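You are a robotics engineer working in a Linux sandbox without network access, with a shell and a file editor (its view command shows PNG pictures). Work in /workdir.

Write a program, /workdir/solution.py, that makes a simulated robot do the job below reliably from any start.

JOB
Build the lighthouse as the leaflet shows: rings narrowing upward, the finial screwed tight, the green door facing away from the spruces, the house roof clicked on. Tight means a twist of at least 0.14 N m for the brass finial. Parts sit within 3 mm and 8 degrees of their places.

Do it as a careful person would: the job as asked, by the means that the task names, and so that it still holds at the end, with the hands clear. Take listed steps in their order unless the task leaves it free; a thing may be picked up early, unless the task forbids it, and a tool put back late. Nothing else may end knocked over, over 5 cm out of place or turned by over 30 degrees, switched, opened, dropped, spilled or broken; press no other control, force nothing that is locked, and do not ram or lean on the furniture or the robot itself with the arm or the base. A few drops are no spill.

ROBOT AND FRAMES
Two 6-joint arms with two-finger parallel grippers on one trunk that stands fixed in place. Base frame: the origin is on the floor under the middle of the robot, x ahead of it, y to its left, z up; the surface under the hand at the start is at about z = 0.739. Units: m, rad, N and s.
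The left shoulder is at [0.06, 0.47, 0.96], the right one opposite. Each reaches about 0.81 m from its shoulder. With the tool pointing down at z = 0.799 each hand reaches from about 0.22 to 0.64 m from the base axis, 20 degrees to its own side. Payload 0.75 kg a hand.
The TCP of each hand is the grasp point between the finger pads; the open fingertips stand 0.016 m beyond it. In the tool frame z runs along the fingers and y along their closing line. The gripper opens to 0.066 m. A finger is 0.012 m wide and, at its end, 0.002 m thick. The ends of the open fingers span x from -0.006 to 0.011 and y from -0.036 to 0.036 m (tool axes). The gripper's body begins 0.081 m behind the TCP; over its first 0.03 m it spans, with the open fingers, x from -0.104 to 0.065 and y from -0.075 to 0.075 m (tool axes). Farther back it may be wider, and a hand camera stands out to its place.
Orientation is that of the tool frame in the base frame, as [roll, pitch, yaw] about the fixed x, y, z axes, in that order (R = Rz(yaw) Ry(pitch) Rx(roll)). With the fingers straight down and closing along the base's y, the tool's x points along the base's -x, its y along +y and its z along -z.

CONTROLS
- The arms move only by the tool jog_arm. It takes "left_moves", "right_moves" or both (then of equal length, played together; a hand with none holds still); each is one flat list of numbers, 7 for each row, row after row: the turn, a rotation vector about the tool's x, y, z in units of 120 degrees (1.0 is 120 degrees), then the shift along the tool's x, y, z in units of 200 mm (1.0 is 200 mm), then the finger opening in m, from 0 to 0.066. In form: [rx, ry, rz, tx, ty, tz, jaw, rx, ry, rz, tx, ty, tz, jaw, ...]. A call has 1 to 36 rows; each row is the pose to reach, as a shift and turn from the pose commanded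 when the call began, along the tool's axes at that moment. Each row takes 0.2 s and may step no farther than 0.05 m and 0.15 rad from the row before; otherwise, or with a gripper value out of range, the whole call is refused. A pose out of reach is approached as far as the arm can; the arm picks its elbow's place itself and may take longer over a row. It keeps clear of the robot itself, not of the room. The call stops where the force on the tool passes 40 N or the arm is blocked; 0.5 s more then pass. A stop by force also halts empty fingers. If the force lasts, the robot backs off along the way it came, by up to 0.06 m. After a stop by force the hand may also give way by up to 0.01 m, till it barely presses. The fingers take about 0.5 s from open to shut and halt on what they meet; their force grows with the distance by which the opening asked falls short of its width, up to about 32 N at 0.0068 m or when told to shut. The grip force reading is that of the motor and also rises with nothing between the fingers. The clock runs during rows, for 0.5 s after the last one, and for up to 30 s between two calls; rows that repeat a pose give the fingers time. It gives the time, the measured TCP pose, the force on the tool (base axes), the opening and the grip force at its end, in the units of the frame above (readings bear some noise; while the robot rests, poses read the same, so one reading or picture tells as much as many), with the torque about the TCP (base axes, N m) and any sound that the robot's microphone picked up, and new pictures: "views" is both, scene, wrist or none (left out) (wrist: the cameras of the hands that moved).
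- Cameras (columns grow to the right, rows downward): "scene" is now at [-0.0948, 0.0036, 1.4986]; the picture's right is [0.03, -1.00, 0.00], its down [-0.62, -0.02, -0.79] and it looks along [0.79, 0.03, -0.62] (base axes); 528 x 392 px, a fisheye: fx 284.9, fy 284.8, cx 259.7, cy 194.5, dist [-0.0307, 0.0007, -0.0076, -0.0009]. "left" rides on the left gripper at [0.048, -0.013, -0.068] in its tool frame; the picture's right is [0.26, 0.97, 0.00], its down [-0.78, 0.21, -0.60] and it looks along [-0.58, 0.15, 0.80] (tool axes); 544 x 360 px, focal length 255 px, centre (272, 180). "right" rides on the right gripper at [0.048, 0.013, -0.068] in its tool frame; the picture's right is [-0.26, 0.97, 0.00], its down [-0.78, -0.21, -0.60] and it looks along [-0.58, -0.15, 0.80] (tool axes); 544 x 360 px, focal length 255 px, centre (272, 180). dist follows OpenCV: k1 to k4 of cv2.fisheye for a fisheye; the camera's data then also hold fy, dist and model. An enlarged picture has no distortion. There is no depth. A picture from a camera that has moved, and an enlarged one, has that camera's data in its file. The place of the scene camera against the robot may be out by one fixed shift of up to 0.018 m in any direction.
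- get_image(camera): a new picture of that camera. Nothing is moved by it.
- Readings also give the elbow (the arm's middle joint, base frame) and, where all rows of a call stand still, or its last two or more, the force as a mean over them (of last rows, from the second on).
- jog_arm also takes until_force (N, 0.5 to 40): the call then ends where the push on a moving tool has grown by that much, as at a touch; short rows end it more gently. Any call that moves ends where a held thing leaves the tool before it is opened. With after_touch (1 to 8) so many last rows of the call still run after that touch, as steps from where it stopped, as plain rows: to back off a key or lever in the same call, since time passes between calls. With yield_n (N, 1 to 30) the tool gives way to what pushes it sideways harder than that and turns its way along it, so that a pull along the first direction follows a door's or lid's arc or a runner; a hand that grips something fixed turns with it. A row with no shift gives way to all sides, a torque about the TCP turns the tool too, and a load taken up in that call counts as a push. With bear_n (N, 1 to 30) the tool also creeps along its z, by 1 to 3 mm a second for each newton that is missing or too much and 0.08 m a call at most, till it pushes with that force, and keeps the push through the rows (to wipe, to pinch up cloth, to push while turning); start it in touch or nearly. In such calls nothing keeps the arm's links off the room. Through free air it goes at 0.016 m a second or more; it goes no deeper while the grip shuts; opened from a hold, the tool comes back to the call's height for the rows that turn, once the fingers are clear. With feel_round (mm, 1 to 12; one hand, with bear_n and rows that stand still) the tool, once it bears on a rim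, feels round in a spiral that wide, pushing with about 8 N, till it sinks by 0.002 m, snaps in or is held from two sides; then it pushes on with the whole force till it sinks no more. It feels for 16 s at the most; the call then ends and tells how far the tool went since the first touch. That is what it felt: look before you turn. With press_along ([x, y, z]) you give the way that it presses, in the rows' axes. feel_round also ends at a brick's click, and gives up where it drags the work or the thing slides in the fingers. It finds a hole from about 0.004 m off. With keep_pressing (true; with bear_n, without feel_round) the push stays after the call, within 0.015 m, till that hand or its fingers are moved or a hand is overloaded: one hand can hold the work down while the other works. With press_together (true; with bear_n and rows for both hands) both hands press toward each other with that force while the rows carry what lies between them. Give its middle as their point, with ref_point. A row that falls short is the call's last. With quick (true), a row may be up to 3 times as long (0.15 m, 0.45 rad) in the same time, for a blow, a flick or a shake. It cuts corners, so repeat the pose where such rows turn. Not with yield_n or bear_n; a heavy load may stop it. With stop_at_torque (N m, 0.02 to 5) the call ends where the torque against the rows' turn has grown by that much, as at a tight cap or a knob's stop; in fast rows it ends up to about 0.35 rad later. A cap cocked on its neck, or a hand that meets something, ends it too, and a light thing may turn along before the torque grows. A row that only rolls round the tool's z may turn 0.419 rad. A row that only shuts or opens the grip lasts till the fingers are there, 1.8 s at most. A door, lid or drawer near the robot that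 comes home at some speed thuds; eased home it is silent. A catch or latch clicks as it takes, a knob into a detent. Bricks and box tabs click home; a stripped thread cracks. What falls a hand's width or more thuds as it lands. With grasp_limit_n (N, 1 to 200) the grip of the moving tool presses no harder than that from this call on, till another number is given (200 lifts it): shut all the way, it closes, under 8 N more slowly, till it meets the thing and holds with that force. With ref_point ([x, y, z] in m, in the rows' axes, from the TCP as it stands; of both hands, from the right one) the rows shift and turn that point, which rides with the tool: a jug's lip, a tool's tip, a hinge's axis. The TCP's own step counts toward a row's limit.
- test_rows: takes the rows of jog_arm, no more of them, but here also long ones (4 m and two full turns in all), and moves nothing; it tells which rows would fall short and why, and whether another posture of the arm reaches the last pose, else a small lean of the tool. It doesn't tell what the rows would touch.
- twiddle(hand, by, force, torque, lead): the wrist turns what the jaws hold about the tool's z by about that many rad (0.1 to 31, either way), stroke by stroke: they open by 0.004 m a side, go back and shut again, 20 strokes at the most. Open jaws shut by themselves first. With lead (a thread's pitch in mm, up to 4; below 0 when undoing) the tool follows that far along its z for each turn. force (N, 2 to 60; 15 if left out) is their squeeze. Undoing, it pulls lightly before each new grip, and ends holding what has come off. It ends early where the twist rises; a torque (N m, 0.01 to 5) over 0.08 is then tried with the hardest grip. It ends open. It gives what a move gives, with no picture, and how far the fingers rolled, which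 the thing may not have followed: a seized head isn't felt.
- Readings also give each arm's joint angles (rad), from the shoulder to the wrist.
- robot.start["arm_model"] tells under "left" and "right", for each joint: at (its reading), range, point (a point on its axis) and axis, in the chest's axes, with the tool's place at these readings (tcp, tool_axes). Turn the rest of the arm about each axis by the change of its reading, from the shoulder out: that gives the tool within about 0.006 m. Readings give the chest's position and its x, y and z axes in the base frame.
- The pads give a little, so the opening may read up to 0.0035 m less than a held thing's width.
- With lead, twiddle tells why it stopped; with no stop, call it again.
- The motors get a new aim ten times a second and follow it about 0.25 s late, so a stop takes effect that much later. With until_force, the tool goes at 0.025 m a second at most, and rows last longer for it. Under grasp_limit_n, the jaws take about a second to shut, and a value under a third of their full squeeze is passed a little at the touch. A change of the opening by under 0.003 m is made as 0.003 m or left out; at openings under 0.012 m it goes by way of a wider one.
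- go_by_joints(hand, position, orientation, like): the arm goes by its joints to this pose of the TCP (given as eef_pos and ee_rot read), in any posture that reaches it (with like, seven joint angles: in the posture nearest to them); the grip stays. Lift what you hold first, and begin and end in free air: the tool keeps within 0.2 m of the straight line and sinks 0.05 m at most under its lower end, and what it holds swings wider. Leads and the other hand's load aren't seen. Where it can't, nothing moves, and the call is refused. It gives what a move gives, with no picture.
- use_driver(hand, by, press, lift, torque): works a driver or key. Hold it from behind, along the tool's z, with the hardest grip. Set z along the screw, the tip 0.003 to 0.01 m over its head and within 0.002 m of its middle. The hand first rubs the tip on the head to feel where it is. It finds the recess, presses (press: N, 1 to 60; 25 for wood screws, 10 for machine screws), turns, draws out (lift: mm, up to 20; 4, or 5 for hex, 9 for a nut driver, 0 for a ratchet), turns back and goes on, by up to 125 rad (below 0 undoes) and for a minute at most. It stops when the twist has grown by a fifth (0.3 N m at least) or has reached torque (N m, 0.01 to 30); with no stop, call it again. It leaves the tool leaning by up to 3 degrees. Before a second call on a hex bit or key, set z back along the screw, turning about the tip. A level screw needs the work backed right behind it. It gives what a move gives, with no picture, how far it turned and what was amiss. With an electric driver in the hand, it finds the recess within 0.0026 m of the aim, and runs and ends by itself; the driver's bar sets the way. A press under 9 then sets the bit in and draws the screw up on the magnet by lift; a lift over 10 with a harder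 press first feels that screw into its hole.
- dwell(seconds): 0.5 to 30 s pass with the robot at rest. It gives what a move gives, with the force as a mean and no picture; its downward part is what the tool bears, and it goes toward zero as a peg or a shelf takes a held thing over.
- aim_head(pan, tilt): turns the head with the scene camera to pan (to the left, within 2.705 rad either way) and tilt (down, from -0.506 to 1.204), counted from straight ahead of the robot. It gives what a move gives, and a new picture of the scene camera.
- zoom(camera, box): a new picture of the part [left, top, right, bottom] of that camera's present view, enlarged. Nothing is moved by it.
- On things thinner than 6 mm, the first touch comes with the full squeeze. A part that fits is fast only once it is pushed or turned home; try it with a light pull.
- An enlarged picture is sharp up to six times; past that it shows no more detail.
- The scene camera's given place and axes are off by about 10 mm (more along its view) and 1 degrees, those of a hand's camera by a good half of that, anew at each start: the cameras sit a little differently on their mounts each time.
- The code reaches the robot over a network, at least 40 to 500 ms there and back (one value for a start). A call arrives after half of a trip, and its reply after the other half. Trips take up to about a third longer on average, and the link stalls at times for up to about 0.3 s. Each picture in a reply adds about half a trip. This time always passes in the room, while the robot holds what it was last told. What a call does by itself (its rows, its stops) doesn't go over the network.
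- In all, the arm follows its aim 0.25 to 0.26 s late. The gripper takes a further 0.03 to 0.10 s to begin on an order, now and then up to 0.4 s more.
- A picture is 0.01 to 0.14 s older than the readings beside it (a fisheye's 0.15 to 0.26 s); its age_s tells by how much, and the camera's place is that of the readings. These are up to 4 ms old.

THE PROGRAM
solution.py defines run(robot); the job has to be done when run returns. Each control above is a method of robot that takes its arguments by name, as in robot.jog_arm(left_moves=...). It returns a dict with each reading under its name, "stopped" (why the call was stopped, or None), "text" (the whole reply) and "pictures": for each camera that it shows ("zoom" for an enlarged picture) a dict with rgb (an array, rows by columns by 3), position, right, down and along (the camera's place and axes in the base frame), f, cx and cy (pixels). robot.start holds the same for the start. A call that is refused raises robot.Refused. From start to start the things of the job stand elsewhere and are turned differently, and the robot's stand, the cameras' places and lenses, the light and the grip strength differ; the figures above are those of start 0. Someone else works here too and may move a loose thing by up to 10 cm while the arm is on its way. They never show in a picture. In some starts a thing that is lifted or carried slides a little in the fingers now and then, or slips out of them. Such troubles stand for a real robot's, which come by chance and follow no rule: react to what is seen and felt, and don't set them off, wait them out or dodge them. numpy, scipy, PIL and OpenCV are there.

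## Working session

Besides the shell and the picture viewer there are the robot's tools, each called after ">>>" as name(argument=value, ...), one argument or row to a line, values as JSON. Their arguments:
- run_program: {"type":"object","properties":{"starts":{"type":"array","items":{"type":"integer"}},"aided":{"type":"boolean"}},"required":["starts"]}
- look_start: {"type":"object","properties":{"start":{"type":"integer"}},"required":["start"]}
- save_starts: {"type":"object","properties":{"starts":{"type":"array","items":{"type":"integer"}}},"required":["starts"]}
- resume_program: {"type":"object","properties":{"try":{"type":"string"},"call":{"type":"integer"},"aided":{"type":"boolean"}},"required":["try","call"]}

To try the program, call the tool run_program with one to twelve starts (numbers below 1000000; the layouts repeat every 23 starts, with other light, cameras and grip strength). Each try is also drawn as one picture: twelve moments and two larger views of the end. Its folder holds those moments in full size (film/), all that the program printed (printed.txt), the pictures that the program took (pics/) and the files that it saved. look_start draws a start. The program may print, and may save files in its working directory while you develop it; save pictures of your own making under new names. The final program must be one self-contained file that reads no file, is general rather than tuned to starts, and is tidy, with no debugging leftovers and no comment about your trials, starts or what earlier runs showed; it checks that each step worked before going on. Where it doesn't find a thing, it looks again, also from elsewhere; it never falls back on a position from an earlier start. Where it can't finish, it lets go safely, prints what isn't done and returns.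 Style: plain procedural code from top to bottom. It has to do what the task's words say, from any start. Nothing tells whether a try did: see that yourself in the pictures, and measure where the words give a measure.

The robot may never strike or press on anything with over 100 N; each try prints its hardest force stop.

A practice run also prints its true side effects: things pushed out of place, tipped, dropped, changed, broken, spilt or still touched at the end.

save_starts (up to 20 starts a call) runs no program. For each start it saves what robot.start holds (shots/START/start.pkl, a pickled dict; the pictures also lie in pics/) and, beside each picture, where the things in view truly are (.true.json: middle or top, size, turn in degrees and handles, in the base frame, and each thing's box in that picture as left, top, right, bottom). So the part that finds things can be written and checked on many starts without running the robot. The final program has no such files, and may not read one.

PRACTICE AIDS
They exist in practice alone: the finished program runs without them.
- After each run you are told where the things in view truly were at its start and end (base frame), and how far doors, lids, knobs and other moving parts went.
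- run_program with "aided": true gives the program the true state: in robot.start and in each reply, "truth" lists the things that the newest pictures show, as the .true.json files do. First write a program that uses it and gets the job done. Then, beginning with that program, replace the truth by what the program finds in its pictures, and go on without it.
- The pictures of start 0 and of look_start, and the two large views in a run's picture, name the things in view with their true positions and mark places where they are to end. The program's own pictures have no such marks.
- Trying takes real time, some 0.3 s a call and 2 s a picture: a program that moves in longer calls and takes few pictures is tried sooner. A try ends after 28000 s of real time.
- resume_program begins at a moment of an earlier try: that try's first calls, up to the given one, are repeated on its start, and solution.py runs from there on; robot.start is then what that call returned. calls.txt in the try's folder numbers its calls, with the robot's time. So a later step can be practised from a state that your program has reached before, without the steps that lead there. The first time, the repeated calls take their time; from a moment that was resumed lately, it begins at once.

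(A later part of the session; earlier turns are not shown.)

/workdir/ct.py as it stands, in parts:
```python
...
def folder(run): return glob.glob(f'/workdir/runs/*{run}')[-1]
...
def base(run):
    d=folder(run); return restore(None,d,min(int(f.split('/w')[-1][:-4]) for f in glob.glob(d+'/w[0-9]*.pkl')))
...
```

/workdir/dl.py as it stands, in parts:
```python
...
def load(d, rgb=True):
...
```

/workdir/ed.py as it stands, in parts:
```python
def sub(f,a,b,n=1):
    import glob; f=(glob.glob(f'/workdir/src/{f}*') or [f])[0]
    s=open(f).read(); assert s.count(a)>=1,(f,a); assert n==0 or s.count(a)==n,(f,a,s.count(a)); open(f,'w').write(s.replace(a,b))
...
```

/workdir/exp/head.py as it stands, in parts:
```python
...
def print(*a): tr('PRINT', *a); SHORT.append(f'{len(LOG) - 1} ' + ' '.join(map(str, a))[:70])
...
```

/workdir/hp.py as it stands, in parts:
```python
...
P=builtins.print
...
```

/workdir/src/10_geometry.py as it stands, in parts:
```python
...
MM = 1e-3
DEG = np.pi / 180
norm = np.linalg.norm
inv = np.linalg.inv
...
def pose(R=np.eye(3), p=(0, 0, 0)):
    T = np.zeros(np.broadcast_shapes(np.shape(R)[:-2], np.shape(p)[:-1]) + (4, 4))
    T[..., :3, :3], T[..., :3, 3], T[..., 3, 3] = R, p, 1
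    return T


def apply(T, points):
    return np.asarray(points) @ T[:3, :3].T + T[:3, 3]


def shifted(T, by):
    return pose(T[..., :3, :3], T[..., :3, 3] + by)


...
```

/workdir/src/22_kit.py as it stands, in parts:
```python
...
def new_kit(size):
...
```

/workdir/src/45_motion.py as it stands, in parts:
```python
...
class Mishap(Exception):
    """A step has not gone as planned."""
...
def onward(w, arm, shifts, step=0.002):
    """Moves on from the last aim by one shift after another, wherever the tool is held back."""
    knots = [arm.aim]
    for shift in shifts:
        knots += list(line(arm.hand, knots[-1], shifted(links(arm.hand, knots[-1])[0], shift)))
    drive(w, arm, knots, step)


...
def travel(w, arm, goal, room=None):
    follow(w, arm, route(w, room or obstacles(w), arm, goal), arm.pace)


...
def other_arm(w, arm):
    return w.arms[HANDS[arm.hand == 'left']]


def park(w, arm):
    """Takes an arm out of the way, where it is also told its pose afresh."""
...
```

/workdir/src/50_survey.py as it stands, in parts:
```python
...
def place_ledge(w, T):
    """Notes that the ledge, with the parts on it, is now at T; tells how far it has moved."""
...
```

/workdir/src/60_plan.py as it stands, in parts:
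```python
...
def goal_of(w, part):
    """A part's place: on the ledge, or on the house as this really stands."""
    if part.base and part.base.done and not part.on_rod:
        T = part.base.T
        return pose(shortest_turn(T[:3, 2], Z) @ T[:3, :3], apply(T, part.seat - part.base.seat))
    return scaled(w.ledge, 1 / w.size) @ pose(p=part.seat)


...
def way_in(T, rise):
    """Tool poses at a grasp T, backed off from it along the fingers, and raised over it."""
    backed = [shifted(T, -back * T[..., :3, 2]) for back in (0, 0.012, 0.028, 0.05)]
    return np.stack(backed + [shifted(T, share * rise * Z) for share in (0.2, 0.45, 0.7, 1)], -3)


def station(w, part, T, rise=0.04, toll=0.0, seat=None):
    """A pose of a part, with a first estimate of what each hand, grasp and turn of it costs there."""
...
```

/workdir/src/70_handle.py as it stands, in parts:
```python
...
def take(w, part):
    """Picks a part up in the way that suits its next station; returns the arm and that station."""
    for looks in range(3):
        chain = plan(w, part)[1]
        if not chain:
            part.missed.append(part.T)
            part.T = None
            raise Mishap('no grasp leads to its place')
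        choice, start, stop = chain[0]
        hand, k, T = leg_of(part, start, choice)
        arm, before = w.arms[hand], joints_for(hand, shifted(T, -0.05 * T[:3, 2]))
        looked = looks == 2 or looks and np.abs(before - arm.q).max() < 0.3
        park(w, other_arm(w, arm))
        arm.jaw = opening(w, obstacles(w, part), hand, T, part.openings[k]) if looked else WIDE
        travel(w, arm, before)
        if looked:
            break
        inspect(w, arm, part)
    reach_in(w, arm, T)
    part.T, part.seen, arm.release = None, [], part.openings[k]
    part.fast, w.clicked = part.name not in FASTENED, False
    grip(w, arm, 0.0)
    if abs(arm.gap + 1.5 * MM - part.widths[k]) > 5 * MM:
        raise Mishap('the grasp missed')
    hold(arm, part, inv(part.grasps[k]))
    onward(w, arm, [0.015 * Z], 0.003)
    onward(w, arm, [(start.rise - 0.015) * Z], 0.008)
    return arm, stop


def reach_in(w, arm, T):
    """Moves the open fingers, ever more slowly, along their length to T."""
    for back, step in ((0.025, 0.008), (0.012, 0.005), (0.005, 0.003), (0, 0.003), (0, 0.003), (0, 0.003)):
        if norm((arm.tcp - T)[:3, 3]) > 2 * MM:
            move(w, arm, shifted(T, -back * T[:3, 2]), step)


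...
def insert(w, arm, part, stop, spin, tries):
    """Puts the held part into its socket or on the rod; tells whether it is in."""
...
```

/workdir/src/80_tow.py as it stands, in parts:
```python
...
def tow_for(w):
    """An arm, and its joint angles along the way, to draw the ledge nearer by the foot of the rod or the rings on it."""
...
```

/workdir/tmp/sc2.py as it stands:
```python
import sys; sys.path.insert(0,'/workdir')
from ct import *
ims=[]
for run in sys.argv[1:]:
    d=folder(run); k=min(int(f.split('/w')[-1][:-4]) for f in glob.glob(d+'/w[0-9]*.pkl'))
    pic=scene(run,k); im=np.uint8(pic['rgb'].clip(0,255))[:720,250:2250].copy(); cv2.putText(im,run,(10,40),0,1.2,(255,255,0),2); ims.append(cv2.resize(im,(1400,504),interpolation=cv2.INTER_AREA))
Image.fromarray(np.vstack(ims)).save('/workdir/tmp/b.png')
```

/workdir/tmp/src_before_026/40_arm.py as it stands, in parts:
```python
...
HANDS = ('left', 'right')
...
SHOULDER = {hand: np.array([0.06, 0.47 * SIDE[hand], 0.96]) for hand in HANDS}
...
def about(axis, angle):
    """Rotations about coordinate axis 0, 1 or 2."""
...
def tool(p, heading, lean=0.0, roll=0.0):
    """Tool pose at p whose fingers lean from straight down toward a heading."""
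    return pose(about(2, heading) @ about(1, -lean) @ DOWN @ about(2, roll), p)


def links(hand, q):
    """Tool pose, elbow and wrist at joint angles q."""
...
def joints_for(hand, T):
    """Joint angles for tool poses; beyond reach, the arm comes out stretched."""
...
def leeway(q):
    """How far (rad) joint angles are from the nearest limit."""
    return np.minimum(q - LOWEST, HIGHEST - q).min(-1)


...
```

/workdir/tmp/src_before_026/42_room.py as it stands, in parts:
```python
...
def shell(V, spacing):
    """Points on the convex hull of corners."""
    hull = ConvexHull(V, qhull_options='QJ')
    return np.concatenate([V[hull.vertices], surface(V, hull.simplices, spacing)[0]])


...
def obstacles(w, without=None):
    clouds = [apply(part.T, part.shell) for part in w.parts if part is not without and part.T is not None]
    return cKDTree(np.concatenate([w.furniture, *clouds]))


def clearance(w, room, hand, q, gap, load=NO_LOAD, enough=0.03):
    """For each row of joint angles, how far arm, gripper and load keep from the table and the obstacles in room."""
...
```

View /workdir/tmp/b.png

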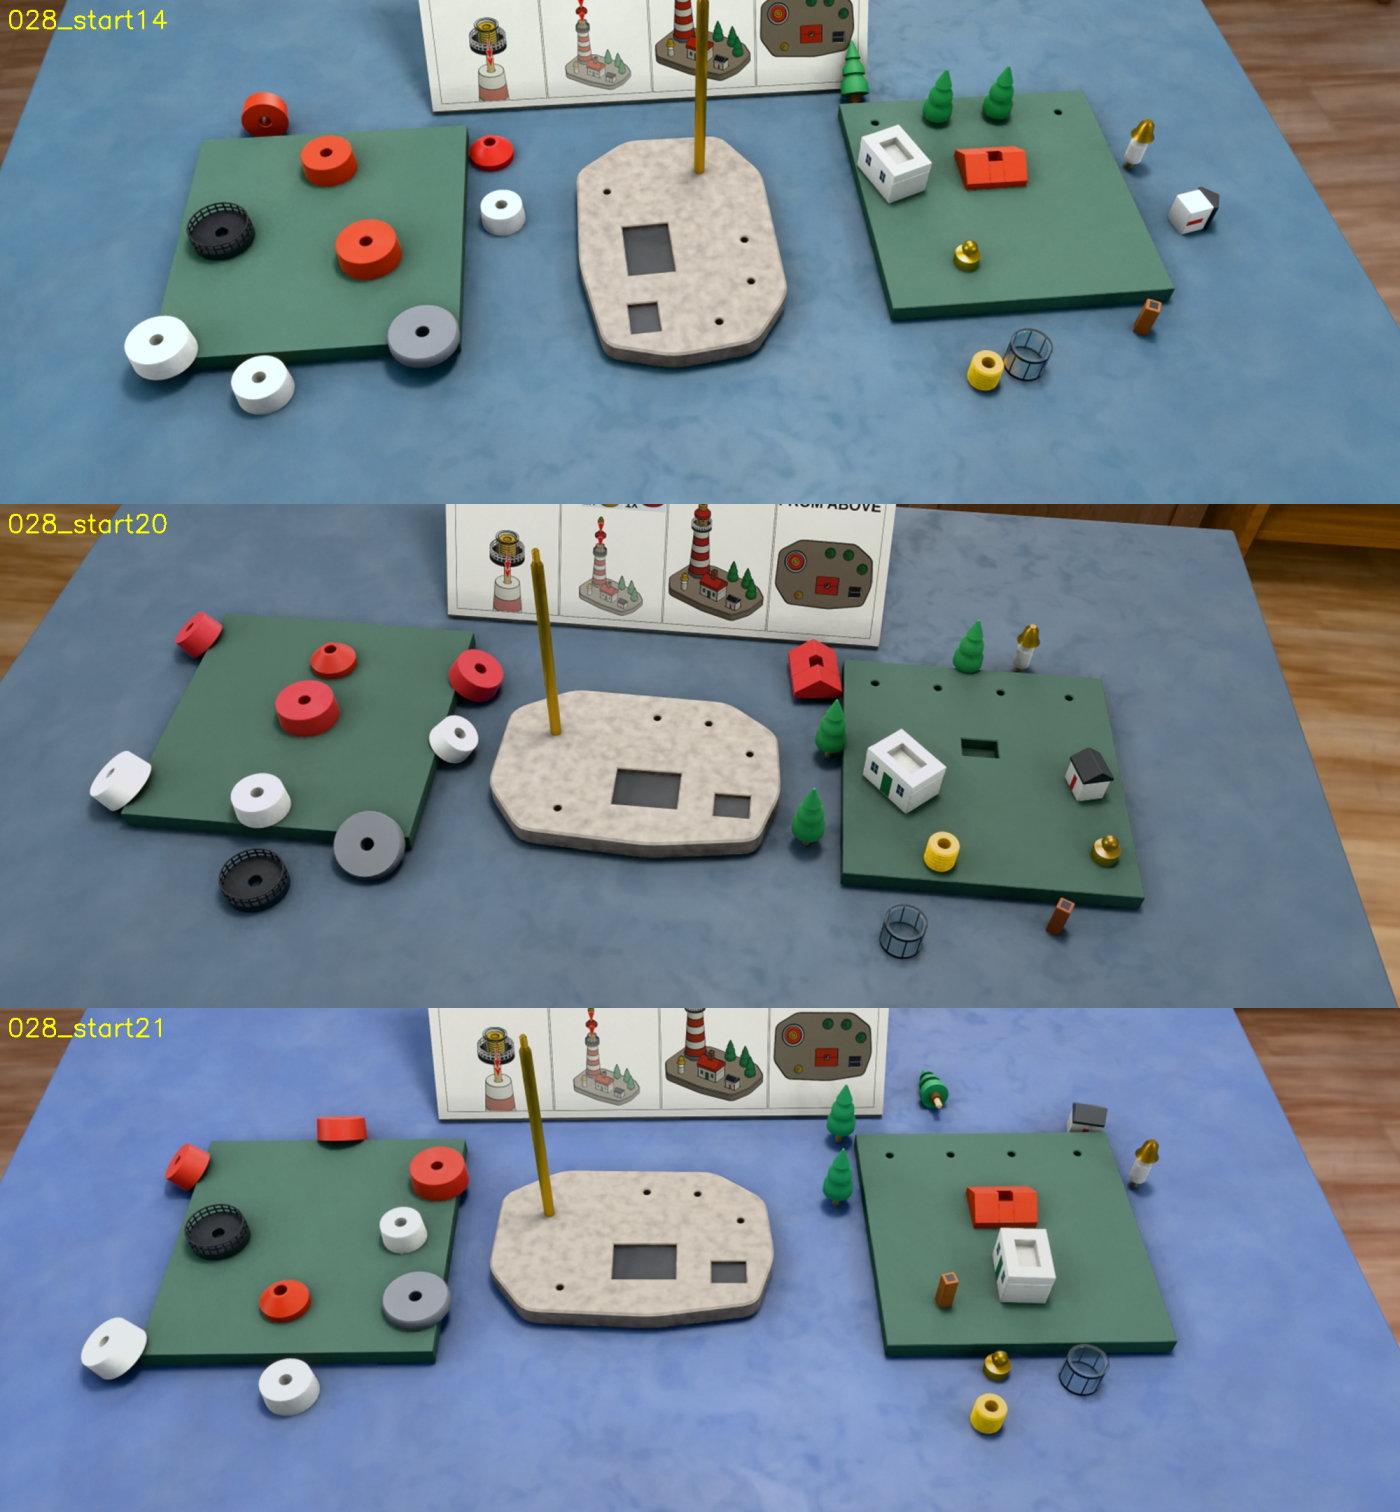

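```bash
cd /workdir; cat src/42_room.py src/40_arm.py src/45_motion.py; cat tmp/pp.py
```

```text
# ---------------------------------------------------------------- keeping clear of things

NO_LOAD = np.zeros((0, 4))


def surface(V, F, spacing):
    """Points spread evenly over triangles, and the triangle of each."""
    a, b, c = V[F].transpose(1, 0, 2)
    area = np.cumsum(norm(cross(b - a, c - a), axis=1)) / 2
    k = np.arange(0.5, area[-1] / spacing ** 2)
    face = np.searchsorted(area, k * spacing ** 2)
    u = np.sqrt(1 - (area[face] - k * spacing ** 2) / np.diff(area, prepend=0)[face])[:, None]
    v = (k * 0.618034 % 1)[:, None]
    return a[face] * (1 - u) + u * (b[face] * (1 - v) + c[face] * v), face


def shell(V, spacing):
    """Points on the convex hull of corners."""
    hull = ConvexHull(V, qhull_options='QJ')
    return np.concatenate([V[hull.vertices], surface(V, hull.simplices, spacing)[0]])


def gripper_balls(hand, gap):
    """Centres and radii of balls that fill the gripper, in the tool's frame."""
    balls = []
    for z in (15, 12.5, 9, 5.5, 1.5, -3.5, -10, -18, -28, -42, -58):
        t = (16 - z) / 58.6
        r = np.clip(10.6 * t, 1.2, 11)
        across = np.linspace(-1.3 - 19.8 * t + r, max(8.9 + 11.8 * t, 42 * t - 21) - r, 4)
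        balls += [(x, side * (gap / 2 / MM + 5 * t + r), z, r) for x in across for side in (-1, 1)]
    balls += [(x, y, -86, 17) for x in (-9, 7) for y in range(-63, 64, 18)]
    balls += [(x, y, -116, 22) for x in range(-95, 0, 22) for y in (-8, 8)]
    balls += [(52, -14 * SIDE[hand], -75, 19), (30, -10 * SIDE[hand], -85, 15), (-5, 0, -160, 42)]
    return np.array(balls) * MM


def furniture(w):
    """Points on the ledge, the leaflet and the mats."""
    return np.concatenate([apply(w.ledge, surface(LEDGE['V'], LEDGE['F'], 2 * MM)[0]), shell(leaflet_mesh(*w.leaflet)['V'], 5 * MM),
                           *(apply(T, surface(PAD['V'], PAD['F'][PAD['N'][:, 2] > -0.5], 2 * MM)[0]) for T in w.mats)])


def obstacles(w, without=None):
    clouds = [apply(part.T, part.shell) for part in w.parts if part is not without and part.T is not None]
    return cKDTree(np.concatenate([w.furniture, *clouds]))


def clearance(w, room, hand, q, gap, load=NO_LOAD, enough=0.03):
    """For each row of joint angles, how far arm, gripper and load keep from the table and the obstacles in room."""
    T, elbow, wrist = links(hand, q)
    balls = np.concatenate([gripper_balls(hand, gap), load])
    along = np.linspace(0, 1, 9)[:, None]
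    centres = np.concatenate([balls[:, :3] @ T[:, :3, :3].transpose(0, 2, 1) + T[:, None, :3, 3],
                              wrist[:, None] * (1 - along) + elbow[:, None] * along], 1)
    radii = np.append(balls[:, 3], [0.045] * len(along))
    trunk = np.maximum(centres[..., 0] - 0.17, centres[..., 2] - 0.82)
    free = np.minimum((np.minimum(centres[..., 2] - w.table, trunk) - radii).min(1), enough)
    for low, high in ((0, 0.005), (0.005, 0.012), (0.012, 0.025), (0.025, 0.05)):
        some = (radii >= low) & (radii < high)
        distances = room.query(centres[:, some], distance_upper_bound=radii[some].max() + enough)[0]
        free = np.minimum(free, (distances - radii[some]).min(1))
    return free


def spaced(hand, knots, step, ease=False):
    """Joint angles along straight stretches between knots, about step (m, or a third of a rad) apart."""
    knots = np.array(knots)
    t = np.linspace(0, len(knots) - 1, 20 * len(knots) - 19)
    fine = np.stack([np.interp(t, range(len(knots)), column) for column in knots.T], 1)
    moves = np.diff(links(hand, fine)[0], axis=0)
    lengths = np.max([norm(moves[:, :3, 3], axis=1), norm(moves[:, :3, :3], axis=(1, 2)) / 4.3,
                      np.abs(np.diff(fine, axis=0)).max(1) / 5], 0)
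    run = np.concatenate([[0], np.cumsum(lengths + 1e-9)])
    at = np.linspace(0, 1, int(run[-1] / step) + 2)
    if ease:
        at = np.convolve(np.pad(at, 3, 'edge'), np.ones(4) / 4, 'valid')
    return np.stack([np.interp(at * run[-1], run, column) for column in fine.T], 1)


def withdrawn(hand, q, up, back):
    """Joint angles with the tool raised and drawn toward the shoulder."""
    T = links(hand, q)[0]
    return np.clip(joints_for(hand, shifted(T, up * Z - back * about(2, q[0])[:, 0])), LOWEST, HIGHEST)


def route(w, room, arm, goal):
    """Knots of a way to the joint angles goal that keeps well clear of everything, or else of the roomiest way."""
    best = (-np.inf,)
    for up, back in sorted(itertools.product((0, 0.04, 0.1, 0.18, 0.28), (0, 0.06, 0.14, 0.24)), key=sum):
        first, last = withdrawn(arm.hand, arm.q, up, back), withdrawn(arm.hand, goal, up, back)
        for via in ([last], [first], [first, last]) if up + back else ([],):
            path = spaced(arm.hand, [arm.q, *via, goal], 0.015)
            free = clearance(w, room, arm.hand, path, max(arm.gap, arm.jaw), arm.load)
            widening = np.arange(len(path)) * 2.5 * MM - 2 * MM
            spare = (free - np.minimum(0.028, np.minimum(free[0] + widening, free[-1] + widening[::-1]))).min()
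            if spare > best[0]:
                best = spare, [*via, goal]
            if spare > 0:
                return best[1]
    return best[1]


# ---------------------------------------------------------------- the arms' geometry

HANDS = ('left', 'right')
SIDE = dict(left=1, right=-1)
SHOULDER = {hand: np.array([0.06, 0.47 * SIDE[hand], 0.96]) for hand in HANDS}
UPPER_ARM, CRANK, FOREARM, HAND_LENGTH = 0.30585, 0.19596, 0.3, 0.1997
WRIST_TO_TOOL = np.array([[0., 0, 1], [0, 1, 0], [-1, 0, 0]])
DOWN = np.diag([-1., 1, -1])
LOWEST = np.array([-2.9, -1.7, 0.55, -2.9, 0.22, -2.9])
HIGHEST = np.array([2.9, 1.2, 2.7, 2.9, 2.1, 2.9])
WIDE = 0.066


def about(axis, angle):
    """Rotations about coordinate axis 0, 1 or 2."""
    i, j = (axis + 1) % 3, (axis + 2) % 3
    R = np.zeros(np.shape(angle) + (3, 3))
    R[..., axis, axis] = 1
    R[..., i, i] = R[..., j, j] = np.cos(angle)
    R[..., j, i] = np.sin(angle)
    R[..., i, j] = -R[..., j, i]
    return R


def tool(p, heading, lean=0.0, roll=0.0):
    """Tool pose at p whose fingers lean from straight down toward a heading."""
    return pose(about(2, heading) @ about(1, -lean) @ DOWN @ about(2, roll), p)


def links(hand, q):
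    """Tool pose, elbow and wrist at joint angles q."""
    q = np.moveaxis(q, -1, 0)
    waist = about(2, q[0])
    elbow = SHOULDER[hand] + UPPER_ARM * (waist @ about(1, q[1] + CRANK))[..., 2]
    forearm = waist @ about(1, q[1] + q[2] - np.pi / 2)
    wrist = elbow + FOREARM * forearm[..., 0]
    R = forearm @ about(0, q[3]) @ about(1, q[4]) @ about(0, q[5])
    return pose(R @ WRIST_TO_TOOL, wrist + HAND_LENGTH * R[..., 0]), elbow, wrist


def joints_for(hand, T):
    """Joint angles for tool poses; beyond reach, the arm comes out stretched."""
    x, y, z = np.moveaxis(T[..., :3, 3] - HAND_LENGTH * T[..., :3, 2] - SHOULDER[hand], -1, 0)
    span = np.clip(np.sqrt(x * x + y * y + z * z), 0.1, UPPER_ARM + FOREARM - 1e-6)
    rise = np.arctan2(np.hypot(x, y), z) - np.arccos((UPPER_ARM ** 2 + span ** 2 - FOREARM ** 2) / (2 * UPPER_ARM * span))
    bend = np.arccos((span ** 2 - UPPER_ARM ** 2 - FOREARM ** 2) / (2 * UPPER_ARM * FOREARM))
    waist = np.arctan2(y, x)
    M = about(1, np.pi / 2 - rise - bend) @ about(2, -waist) @ T[..., :3, :3] @ WRIST_TO_TOOL.T
    return np.stack([waist, rise - CRANK, bend + CRANK, np.arctan2(M[..., 1, 0], -M[..., 2, 0]),
                     np.arccos(np.clip(M[..., 0, 0], -1, 1)), np.arctan2(M[..., 0, 1], M[..., 0, 2])], -1)


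def leeway(q):
    """How far (rad) joint angles are from the nearest limit."""
    return np.minimum(q - LOWEST, HIGHEST - q).min(-1)


def jacobian(hand, q, point=(0, 0, 0)):
    """How a point of the tool moves with each joint."""
    T = links(hand, q + 1e-6 * np.eye(7, 6))[0]
    P = T[:, :3, :3] @ point + T[:, :3, 3]
    return (P[:6] - P[6]) / 1e-6


def weight_torque(hand, q):
    """Torque of the arm's own weight at each joint."""
    T, elbow, wrist = links(hand, q[..., None, :] + 1e-6 * np.eye(7, 6))
    energy = 8.5 * elbow[..., 2] + 7.8 * wrist[..., 2] + 3.7 * T[..., 2, 3]
    return (energy[..., 6:] - energy[..., :6]) / 1e-6


# ---------------------------------------------------------------- moving the soft arms

PLAY = np.array([3, 17, 7.5, 3, 3, 3.5]) * 1e-3  # rad by which friction holds each joint back
GIVE = np.array([0, 3.1, 1.5, 6, 8, 0]) * 1e-3  # rad by which each joint sinks under 1 N m of the arm's weight
# Spreads of what the readings do not show: the joints' zeros, their bending under load, the base's height and tilt.
FLAWS = np.array([8, 10, 10, 30, 30, 50, 1.5, 2, 3, 3, 2, 8, 8]) * 1e-3
PACE = 0.036  # m for each row through free air


class Mishap(Exception):
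    """A step has not gone as planned."""


def read_pose(reply, hand):
    roll, pitch, yaw = reply[hand + '_ee_rot']
    return pose(about(2, yaw) @ about(1, pitch) @ about(0, roll), reply[hand + '_eef_pos'])


def new_arm(hand, start):
    angles = joints_for(hand, read_pose(start, hand))
    picture = prepare(start['pictures'][hand])
    return SimpleNamespace(hand=hand, command=links(hand, angles - GIVE * weight_torque(hand, angles))[0], jaw=WIDE,
                           flaws=0 * FLAWS, play=0.8 * PLAY, way=np.zeros(6), gain=np.ones(3),
                           load=NO_LOAD, held=None, pace=PACE, mount=inv(read_pose(start, hand)) @ picture['given'])


def true_pose(hand, angles, flaws):
    T = links(hand, angles + flaws[:6] + np.pad(flaws[6:10], 1) * weight_torque(hand, angles))[0]
    return pose(turn([*flaws[11:13], 0]), SHOULDER[hand] + flaws[10] * Z) @ shifted(T, -SHOULDER[hand])


def true_angles(arm, angles):
    """The joint angles at which a flawless arm would have its tool where this one has it at these readings."""
    return joints_for(arm.hand, true_pose(arm.hand, angles, arm.flaws))


def read_angles(arm, q):
    """The readings at which the tool is where a flawless arm has it at q."""
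    base = pose(turn([*arm.flaws[11:13], 0]), SHOULDER[arm.hand] + arm.flaws[10] * Z)
    angles = joints_for(arm.hand, shifted(inv(base) @ links(arm.hand, q)[0], SHOULDER[arm.hand])) - arm.flaws[:6]
    return angles - np.pad(arm.flaws[6:10], 1) * weight_torque(arm.hand, angles)


def note(w, reply):
    """Takes the arms' state from a reply."""
    for hand, arm in w.arms.items():
        arm.angles = joints_for(hand, read_pose(reply, hand))
        arm.q = true_angles(arm, arm.angles)
        arm.tcp, arm.gap = links(hand, arm.q)[0], reply[hand + '_finger_gap']
        arm.force = np.array(reply.get(hand + '_mean force', reply[hand + '_contact_force']))
        arm.torque = np.array(reply[hand + '_torque'])
    w.reply, w.clicked = reply, w.clicked or 'snap' in reply['text']
    return reply


def send(w, arm, commands, **options):
    """Plays commanded joint angles as rows of jog_arm."""
    knots = [joints_for(arm.hand, arm.command), *np.clip(commands, LOWEST - 0.12, HIGHEST + [0.1, 0.015, 0.1, 0.1, 0.08, 0.1])]
    poses = links(arm.hand, np.concatenate([spaced(arm.hand, pair, 0.047)[1:] for pair in zip(knots, knots[1:])]))[0]
    for k in range(0, len(poses), 36):
        rows = [[*turn_vector(T) / (120 * DEG), *T[:3, 3] / 0.2, arm.jaw] for T in inv(arm.command) @ poses[k:k + 36]]
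        reply = note(w, w.robot.jog_arm(**{arm.hand + '_moves': np.ravel(rows).tolist()}, **options))
        arm.command = poses[k:k + 36][-1]
        if reply['stopped'] or 'out of reach' in reply['text']:
            arm.command, arm.aim = read_pose(reply, arm.hand), arm.q
            raise Mishap(reply['stopped'] or 'a pose was out of reach')


def lag(arm, angles, way):
    """How far the joints read from their commands; way tells, from -1 to 1, how each is pulled against its friction."""
    return GIVE * weight_torque(arm.hand, angles) - arm.play * way


def drive(w, arm, knots, step, **options):
    """Moves through true joint angles, leading each joint by its lag; returns the readings to be expected."""
    path = read_angles(arm, spaced(arm.hand, knots, step, ease=step > 0.01))
    ways = [arm.way]
    for change in np.diff(path, axis=0):
        ways.append(np.clip(ways[-1] + change / 0.0015, -1, 1))
    arm.way, arm.aim = ways[-1], knots[-1]
    commands = (path - lag(arm, path, np.array(ways)))[1:]
    send(w, arm, [*commands, commands[-1]], **options)
    return path[-1]


def follow(w, arm, knots, step):
    """Moves through free air and learns from where the joints come to rest how the command has drifted."""
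    expected = drive(w, arm, [arm.q, *knots], step)
    miss = np.clip(arm.angles - expected, -0.1, 0.1) * (np.abs(arm.way) > 0.9)
    arm.command = nudged(arm.command, 0.6 * difference(*links(arm.hand, np.array([expected + miss, expected]))[0]))
    arm.play = np.clip(arm.play - 0.2 * np.clip(miss, -0.01, 0.01) * arm.way, 0.2 * PLAY, 2 * PLAY)


def line(hand, q, T):
    """Joint angles along the straight way of the tool from q to T."""
    start = links(hand, q)[0]
    return joints_for(hand, np.array([nudged(start, t * difference(T, start)) for t in np.linspace(0, 1, 9)[1:]]))


def move(w, arm, T, step=0.004):
    follow(w, arm, line(arm.hand, arm.q, T), step)


def onward(w, arm, shifts, step=0.002):
    """Moves on from the last aim by one shift after another, wherever the tool is held back."""
    knots = [arm.aim]
    for shift in shifts:
        knots += list(line(arm.hand, knots[-1], shifted(links(arm.hand, knots[-1])[0], shift)))
    drive(w, arm, knots, step)


def relax(w, arm):
    """Takes the push off the joints, so that friction holds them where they are."""
    arm.way = np.zeros(6)
    drive(w, arm, [arm.q, arm.q], MM)


def travel(w, arm, goal, room=None):
    follow(w, arm, route(w, room or obstacles(w), arm, goal), arm.pace)


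def grip(w, arm, jaw, force=200):
    arm.jaw = jaw
    send(w, arm, [joints_for(arm.hand, arm.command)] * 2, grasp_limit_n=force)


def other_arm(w, arm):
    return w.arms[HANDS[arm.hand == 'left']]


def park(w, arm):
    """Takes an arm out of the way, where it is also told its pose afresh."""
    goal = joints_for(arm.hand, tool([0.25, 0.68 * SIDE[arm.hand], 1.0], 40 * DEG * SIDE[arm.hand]))
    if np.abs(goal - arm.q).max() > 0.2:
        follow(w, arm, [goal] if w.furniture is None else route(w, obstacles(w), arm, goal), arm.pace)
        arm.command = links(arm.hand, goal)[0]
        note(w, w.robot.go_by_joints(hand=arm.hand, position=arm.command[:3, 3].tolist(), like=list(w.reply[arm.hand + '_joint angles']),
                                     orientation=Rotation.from_matrix(arm.command[:3, :3]).as_euler('xyz').tolist()))


import sys; sys.path.insert(0,'/workdir')
from ct import *
run,c=[x for x in cases('take',sys.argv[1]) if x[1]['call']>=int(sys.argv[2])][0]
w,arm,part=setup(run,c); room=obstacles(w,part)
def feas(st):
    n=np.isfinite(st.costs.min(1)).sum()
    for ch in np.flatnonzero(np.isfinite(st.costs.min(1))): check(w,room,part,st,ch)
    ok=np.flatnonzero(np.isfinite(st.costs.min(1))); N=len(part.grasps); d={}
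    for ch in ok: k=ch%N; d.setdefault(f"{'lr'[ch//N]}{k//480}{'+-'[k//240%2]}",set()).add(k//6%40*7.5-150)
    return n,len(ok),{k:(float(min(v)),float(max(v))) for k,v in d.items()}
P(part.name,part.T[:3,3],np.round(part.T[:3,:3],2).tolist())
P('start',*feas(station(w,part,part.T))); P('goal',*feas(goals_for(w,part)[0])); P(np.round(free_spots(w,part),3).tolist(), np.round(part.faces,2).tolist())
```

```bash
cd /workdir && cat > tmp/p4.py <<'E'
# p4.py RUN NAME [nth]: why no plan
import sys,time; sys.path.insert(0,'/workdir')
from ct import *
def state(run,name,nth=0):
    d=folder(run); w=base(run); w.parts=new_kit(w.size); f=f'/workdir/tmp/det_{run}.pkl'
    for p,T in zip(w.parts,pickle.load(open(f,'rb'))): p.T=T
    r=tow_for(w)
    if r: A,B=links(r[0].hand,r[1][[3,-1]])[0]; place_ledge(w,B@inv(A)@w.ledge)
    part=[p for p in w.parts if p.name==name][nth]
    for k,p in enumerate(w.parts):
        if p is part: break
        if name not in ('spruce','bell post','shed'): p.T=goal_of(w,p); p.done=True
    return w,part
def feas(w,part,st):
    room=obstacles(w,part); n=np.isfinite(st.costs.min(1)).sum(); best=[]
    for ch in np.flatnonzero(np.isfinite(st.costs.min(1))):
        for spin in np.flatnonzero(np.isfinite(st.costs[ch])):
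            hand,k=divmod(ch,len(part.grasps)); T=st.T@part.turns[spin]@part.grasps[k]; q=joints_for(HANDS[hand],way_in(T,st.rise))
            f=clearance(w,room,HANDS[hand],q,part.openings[k],enough=.008); best.append((round(f.min()/MM,1),round(f[0]/MM,1),round(leeway(q).min(),2),'lr'[hand],k//528,k//264%2,k//6%44*7.5-150,k%6,spin))
    P(n); [P(*b) for b in sorted(best)[::-1][:8]]
if __name__=='__main__':
    w,part=state(sys.argv[1],sys.argv[2],int(sys.argv[3]) if len(sys.argv)>3 else 0)
    P(part.T[:3,3]/MM,np.round(part.T[:3,:3],2).tolist(),w.table); feas(w,part,station(w,part,part.T))
E
python3 tmp/p4.py 028_start20 roof; grep "found spruce" runs/028_start14/trace.txt;  python3 - <<'E'
import pickle; print([T[:3,3].round(3).tolist() for T in pickle.load(open('/workdir/tmp/det_028_start14.pkl','rb'))[1:4]])
E
python3 tmp/p4.py 028_start14 spruce 2
```

```text
[ 644.  -125.3  751.8] [[1.0, -0.05, -0.0], [0.05, 1.0, -0.0], [0.0, 0.0, 1.0]] 0.7440276000643942
78
-0.1 -0.1 0.03 r 1 1 -30.0 4 1
-0.1 -0.1 0.03 r 1 0 -30.0 4 0
-0.4 -0.4 0.12 r 1 1 -37.5 4 1
-0.4 -0.4 0.12 r 1 0 -37.5 4 0
-0.5 -0.5 0.15 r 1 1 -45.0 3 1
-0.5 -0.5 0.15 r 1 0 -45.0 3 0
-0.5 -0.5 0.06 r 1 1 30.0 4 0
-0.5 -0.5 0.06 r 1 0 30.0 4 1
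86 found spruce [ 678.3 -287.4  749.4] tilt 0 0.86
86 found spruce [ 672.  -230.8  749.5] tilt 0 0.84
86 found spruce [ 687.9 -159.4  750.8] tilt 52 0.75
[[0.678, -0.287, 0.749], [0.672, -0.231, 0.749], [0.689, -0.159, 0.75]]
[ 688.9 -159.3  750. ] [[0.52, -0.35, 0.78], [0.47, 0.88, 0.08], [-0.72, 0.32, 0.62]] 0.7442693496881764
102
-1.1 -1.1 0.01 r 1 1 -97.5 4 11
-1.1 -1.1 0.01 r 1 0 -97.5 4 23
-4.0 -4.0 0.02 r 1 1 -97.5 3 11
-4.0 -4.0 0.02 r 1 0 -97.5 3 23
-6.4 -6.4 0.03 r 1 1 -97.5 2 11
-6.4 -6.4 0.03 r 1 0 -97.5 2 23
-6.9 -6.9 0.04 r 0 1 90.0 5 23
-6.9 -6.9 0.04 r 0 0 90.0 5 11
```

```bash
cd /workdir && cat src/72_press.py src/75_screw.py; cat ed.py; cat exp/full.py exp/nofin.py; sed -n 1,30p src/10_geometry.py
```

```text
# ---------------------------------------------------------------- clicking the roof on

ASTRIDE = 0.026  # opening of the fingers that press on the roof
FIRM = 31  # N; more than any catch takes


def press_for(w, part):
    """The arm and the tool's pose, leaning little, with a fingertip on either slope of the roof."""
    heading, lean, flip = np.array(list(itertools.product(range(0, 360, 15), range(0, 41, 5), (0, 180)))).T * DEG
    T = goal_of(w, part) @ tool(4 * MM * Z, heading, lean, heading + flip) @ pose(p=np.array([-3.8, 0, -26]) * MM)
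    room, best = obstacles(w, part), (0,)
    for arm in w.arms.values():
        q, raised = joints_for(arm.hand, np.array([T, shifted(T, 0.03 * Z)]))
        worth = np.minimum(np.minimum(leeway(q), leeway(raised)), 0.2) * np.exp(-lean - 2 * np.abs(T[:, 2, 1])) * (1 + 0.01 * q[:, 2])
        worth *= clearance(w, room, arm.hand, q, ASTRIDE) > 4 * MM
        if worth.max() > best[0]:
            best = worth.max(), arm, T[worth.argmax()]
    if best[0] == 0:
        raise Mishap('no hand can press on it')
    return best[1:]


def press_on(w, part):
    """Presses the roof straight down, harder step by step, until it clicks; returns the arm."""
    arm, T = press_for(w, part)
    park(w, other_arm(w, arm))
    arm.jaw = ASTRIDE
    travel(w, arm, joints_for(arm.hand, shifted(T, 0.03 * Z)))
    T = look_at_seat(w, arm, part, hand_picture(w, arm), part).change @ T
    approach(w, arm, T, (12, 4))
    lower(w, arm, T[2, 3] - 8 * MM, 3)
    for _ in range(11):
        if not w.clicked and arm.force[2] < FIRM and arm.tcp[2, 3] > T[2, 3] - 0.01:
            drive(w, arm, [arm.aim, arm.aim - 4 * GIVE * jacobian(arm.hand, arm.q, 0.016 * Z)[:, 2]], 2 * MM)
    part.fast = w.clicked or arm.force[2] >= FIRM
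    let_go(w, arm, ASTRIDE)
    return arm


# ---------------------------------------------------------------- screwing the finial tight

SEATED, TIGHT, AMPLE = 0.14, 0.2, 0.29  # N m, as the wrist reads a twist together with its own friction
LEAD = 0.2 * MM  # by which the hand sinks for each rad
MOST_TURNS = 20


def stroke_for(w, part):
    """The arm, the tool's first pose and the angle of the best stroke round the finial's place: long, with the fingers leaning little."""
    room, best = obstacles(w, part), (0,)
    for arm, lean in itertools.product(w.arms.values(), np.arange(0, 61, 7.5) * DEG):
        T = tool(goal_of(w, part)[:3, 3] + 7 * MM * Z, np.arange(0, 360, 15) * DEG, lean) @ pose(p=np.array([-3.5, 0, -13]) * MM)
        q = joints_for(arm.hand, shifted(T, 0.008 * Z))
        good = (leeway(q) > 0.1) & (clearance(w, room, arm.hand, q, 0.036) > 4 * MM)
        linked = good & np.roll(good, 1) & (np.abs(q - np.roll(q, 1, 0)).max(1) < 0.9)
        steps = np.cumprod([np.roll(linked, k) for k in range(20)], 0).sum(0)
        worth = (steps.max() - 2) * np.exp(-lean) * (1 + 0.01 * q[0, 2])
        if worth > best[0]:
            best = worth, arm, T[steps.argmax()], steps.max() * 15 * DEG
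    if best[0] == 0:
        raise Mishap('no hand can turn it')
    return best[1:]


def swing(w, arm, axis, angle, sink):
    """Turns the tool clockwise about the upright line through a point while it sinks."""
    share = np.linspace(0, 1, 25)
    poses = pose(about(2, -angle * share), axis - np.outer(share ** 0.5, sink * Z)) @ shifted(links(arm.hand, arm.aim)[0], -axis)
    drive(w, arm, joints_for(arm.hand, poses), 0.043)


def straddle(w, arm, part, T):
    """Brings the open fingers round the finial, where the hand sees the tower; T is their pose, counted from there."""
    known = goal_of(w, part)[:3, 3]
    axis = apply(look_at_seat(w, arm, part, hand_picture(w, arm), part).change, known)
    place_ledge(w, shifted(w.ledge, (axis - known) * [1, 1, 0]))
    for _ in range(8):
        if norm(((arm.tcp - T)[:3, 3] - axis) * [1, 1, 0.6]) > 1.2 * MM:
            move(w, arm, shifted(T, axis))
    return axis


def stroke(w, arm, part, T, force, angles):
    """Grips the finial, turns it by one angle after another until the twist is ample, lets go and turns back; returns the greatest twist."""
    axis, twist, turned = straddle(w, arm, part, T), 0, 0
    grip(w, arm, 0.0, force)
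    if arm.gap < 0.01:
        part.T = None
        raise Mishap('it is not on the stud')
    arm.aim = arm.q
    for angle in angles:
        if twist < AMPLE:
            swing(w, arm, axis, angle, angle * LEAD)
            twist, turned = max(twist, arm.torque[2]), turned + angle
    w.turns += turned / (2 * np.pi)
    relax(w, arm)
    grip(w, arm, arm.release)
    swing(w, arm, axis, -turned, 0)
    return twist


def tighten(w, part):
    """Runs the finial down with a grip that slips before the thread is harmed, and nips it up with the full grip; returns the arm."""
    if w.turns >= MOST_TURNS:
        raise Mishap('it does not get tight')
    arm, T, angle = stroke_for(w, part)
    park(w, other_arm(w, arm))
    arm.jaw = arm.release = 0.036
    travel(w, arm, np.clip(joints_for(arm.hand, shifted(T, 0.008 * Z - 0.025 * T[:3, 2])), LOWEST, HIGHEST))
    part.T, part.fast = goal_of(w, part), False
    T = shifted(T, -part.T[:3, 3])
    while not part.fast and w.turns < MOST_TURNS:
        if stroke(w, arm, part, T, 20, [angle - 30 * DEG, 15 * DEG, 15 * DEG]) > SEATED:
            part.fast = stroke(w, arm, part, T, 200, [7.5 * DEG] * 7) > TIGHT
    let_go(w, arm, arm.release)
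    return arm


def sub(f,a,b,n=1):
    import glob; f=(glob.glob(f'/workdir/src/{f}*') or [f])[0]
    s=open(f).read(); assert s.count(a)>=1,(f,a); assert n==0 or s.count(a)==n,(f,a,s.count(a)); open(f,'w').write(s.replace(a,b))
def redef(name,new):
    """replace top-level function name by new text"""
    import glob,re
    for f in glob.glob('/workdir/src/*.py'):
        s=open(f).read(); m=re.search(r'^def %s\(.*?(?=^\S|\Z)'%name,s,re.S|re.M)
        if m: open(f,'w').write(s[:m.start()]+(new.strip('\n')+'\n\n\n' if new.strip() else '')+s[m.end():]); return
    raise KeyError(name)
CAP[:] = [2400, 8000, 2]
CAP[:] = [2000, 4200, 3]
_mount0 = mount
def mount(w, part):
    if part.name != 'finial': _mount0(w, part)
    else: save(w, f'w{len(LOG) - 1}.pkl')
import itertools
from types import SimpleNamespace

import cv2
import numpy as np
from scipy.spatial import ConvexHull, cKDTree
from scipy.spatial.transform import Rotation
from scipy.stats import siegelslopes

# ---------------------------------------------------------------- poses

X, Y, Z = np.eye(3)
MM = 1e-3
DEG = np.pi / 180
norm = np.linalg.norm
inv = np.linalg.inv
CUBE_TURNS = Rotation.create_group('O').as_matrix()


def altered(record, **changes):
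    return SimpleNamespace(**{**vars(record), **changes})


def turn(vector):
    """Rotation matrix of a rotation vector."""
    return cv2.Rodrigues(np.asarray(vector, float))[0]


def turn_vector(R):
    """Rotation vector of a rotation matrix or pose."""
```

```bash
cd /workdir && cp -r src /workdir/tmp/src_before_sweep && cat > src/71_sweep.py <<'E'
# ---------------------------------------------------------------- freeing a part that cannot be grasped

RAKE = 0.012  # opening of the fingers that push a part


def ways_out(w, part):
    """The directions along the table in which a part comes into the open and within easy reach, the best first."""
    def merit(way):
        free = [around.query(body + far * way)[0].min() for far in np.linspace(0, 0.045, 8)]
        span = min(norm((body.mean(0) + 0.045 * way - SHOULDER[hand])[:2]) for hand in HANDS)
        return np.minimum(free, 0.03).mean() - abs(span - 0.45) / 5

    body, things = apply(part.T, part.shell[::5]), obstacles(w, part).data
    around = cKDTree(things[things[:, 2] > body[:, 2].min() + 4 * MM])
    return sorted(about(2, np.arange(0, 360, 20) * DEG) @ X, key=merit, reverse=True)


def sweep_for(w, part):
    """An arm, the tool's pose with the fingertips low beside a part, and the shift that pushes the part free."""
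    everything, room, body = obstacles(w), obstacles(w, part), apply(part.T, part.shell)
    heading, lean, roll = np.array(list(itertools.product(range(0, 360, 30), range(0, 71, 14), range(0, 360, 45)))).T * DEG
    heights = np.arange(body[:, 2].min() + 4 * MM, body[:, 2].max() - 5 * MM, 5 * MM)
    for way, height, spare in itertools.product(ways_out(w, part)[:9], heights, (8 * MM, 16 * MM)):
        layer = body[np.abs(body[:, 2] - height - 3 * MM) < 3 * MM]
        tips = layer.mean(0) - 3 * MM * Z + way * (((layer - layer.mean(0)) @ way).min() - spare - RAKE / 2)
        T, shift = tool(tips, heading, lean, roll) @ pose(p=np.array([-3.8, 0, -16]) * MM), (0.045 + spare) * way
        for arm in w.arms.values():
            pushing = np.stack([shifted(T, share * shift) for share in np.linspace(0, 1, 8)] + [shifted(T, shift + 0.04 * Z)], 1)
            paths = joints_for(arm.hand, np.concatenate([way_in(T, 0)[:, :4], pushing], 1))
            for k in sorted(np.flatnonzero(leeway(paths).min(1) > 0.05), key=lambda k: lean[k] - T[k, :3, 2] @ way)[:40]:
                if all(clearance(w, things, arm.hand, q, RAKE, enough=4 * MM).min() > 2 * MM
                       for things, q in ((everything, paths[k, :1]), (everything, paths[k, :4]), (room, paths[k]))):
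                    return arm, T[k], shift
    raise Mishap('it can be neither grasped nor pushed free')


def sweep(w, part):
    """Pushes a part into the open with the fingertips."""
    arm, T, shift = sweep_for(w, part)
    park(w, other_arm(w, arm))
    arm.jaw = RAKE
    travel(w, arm, joints_for(arm.hand, shifted(T, -0.05 * T[:3, 2])))
    reach_in(w, arm, T)
    onward(w, arm, [shift, -0.15 * shift, 0.04 * Z], 0.003)


E
python3 - <<'E'
from ed import *
sub('70_','''        if not chain:
            part.missed.append(part.T)
            part.T = None
            raise Mishap('no grasp leads to its place')
''','''        if not chain:
            raise Blocked('no grasp leads to its place')
''')
sub('45_','''def read_pose(''','''class Blocked(Mishap):
    """A part cannot be grasped as it lies."""


def read_pose(''')
E
grep -n "def rides" -A3 src/50_survey.py >/dev/null; echo ok
```

```text
ok
```

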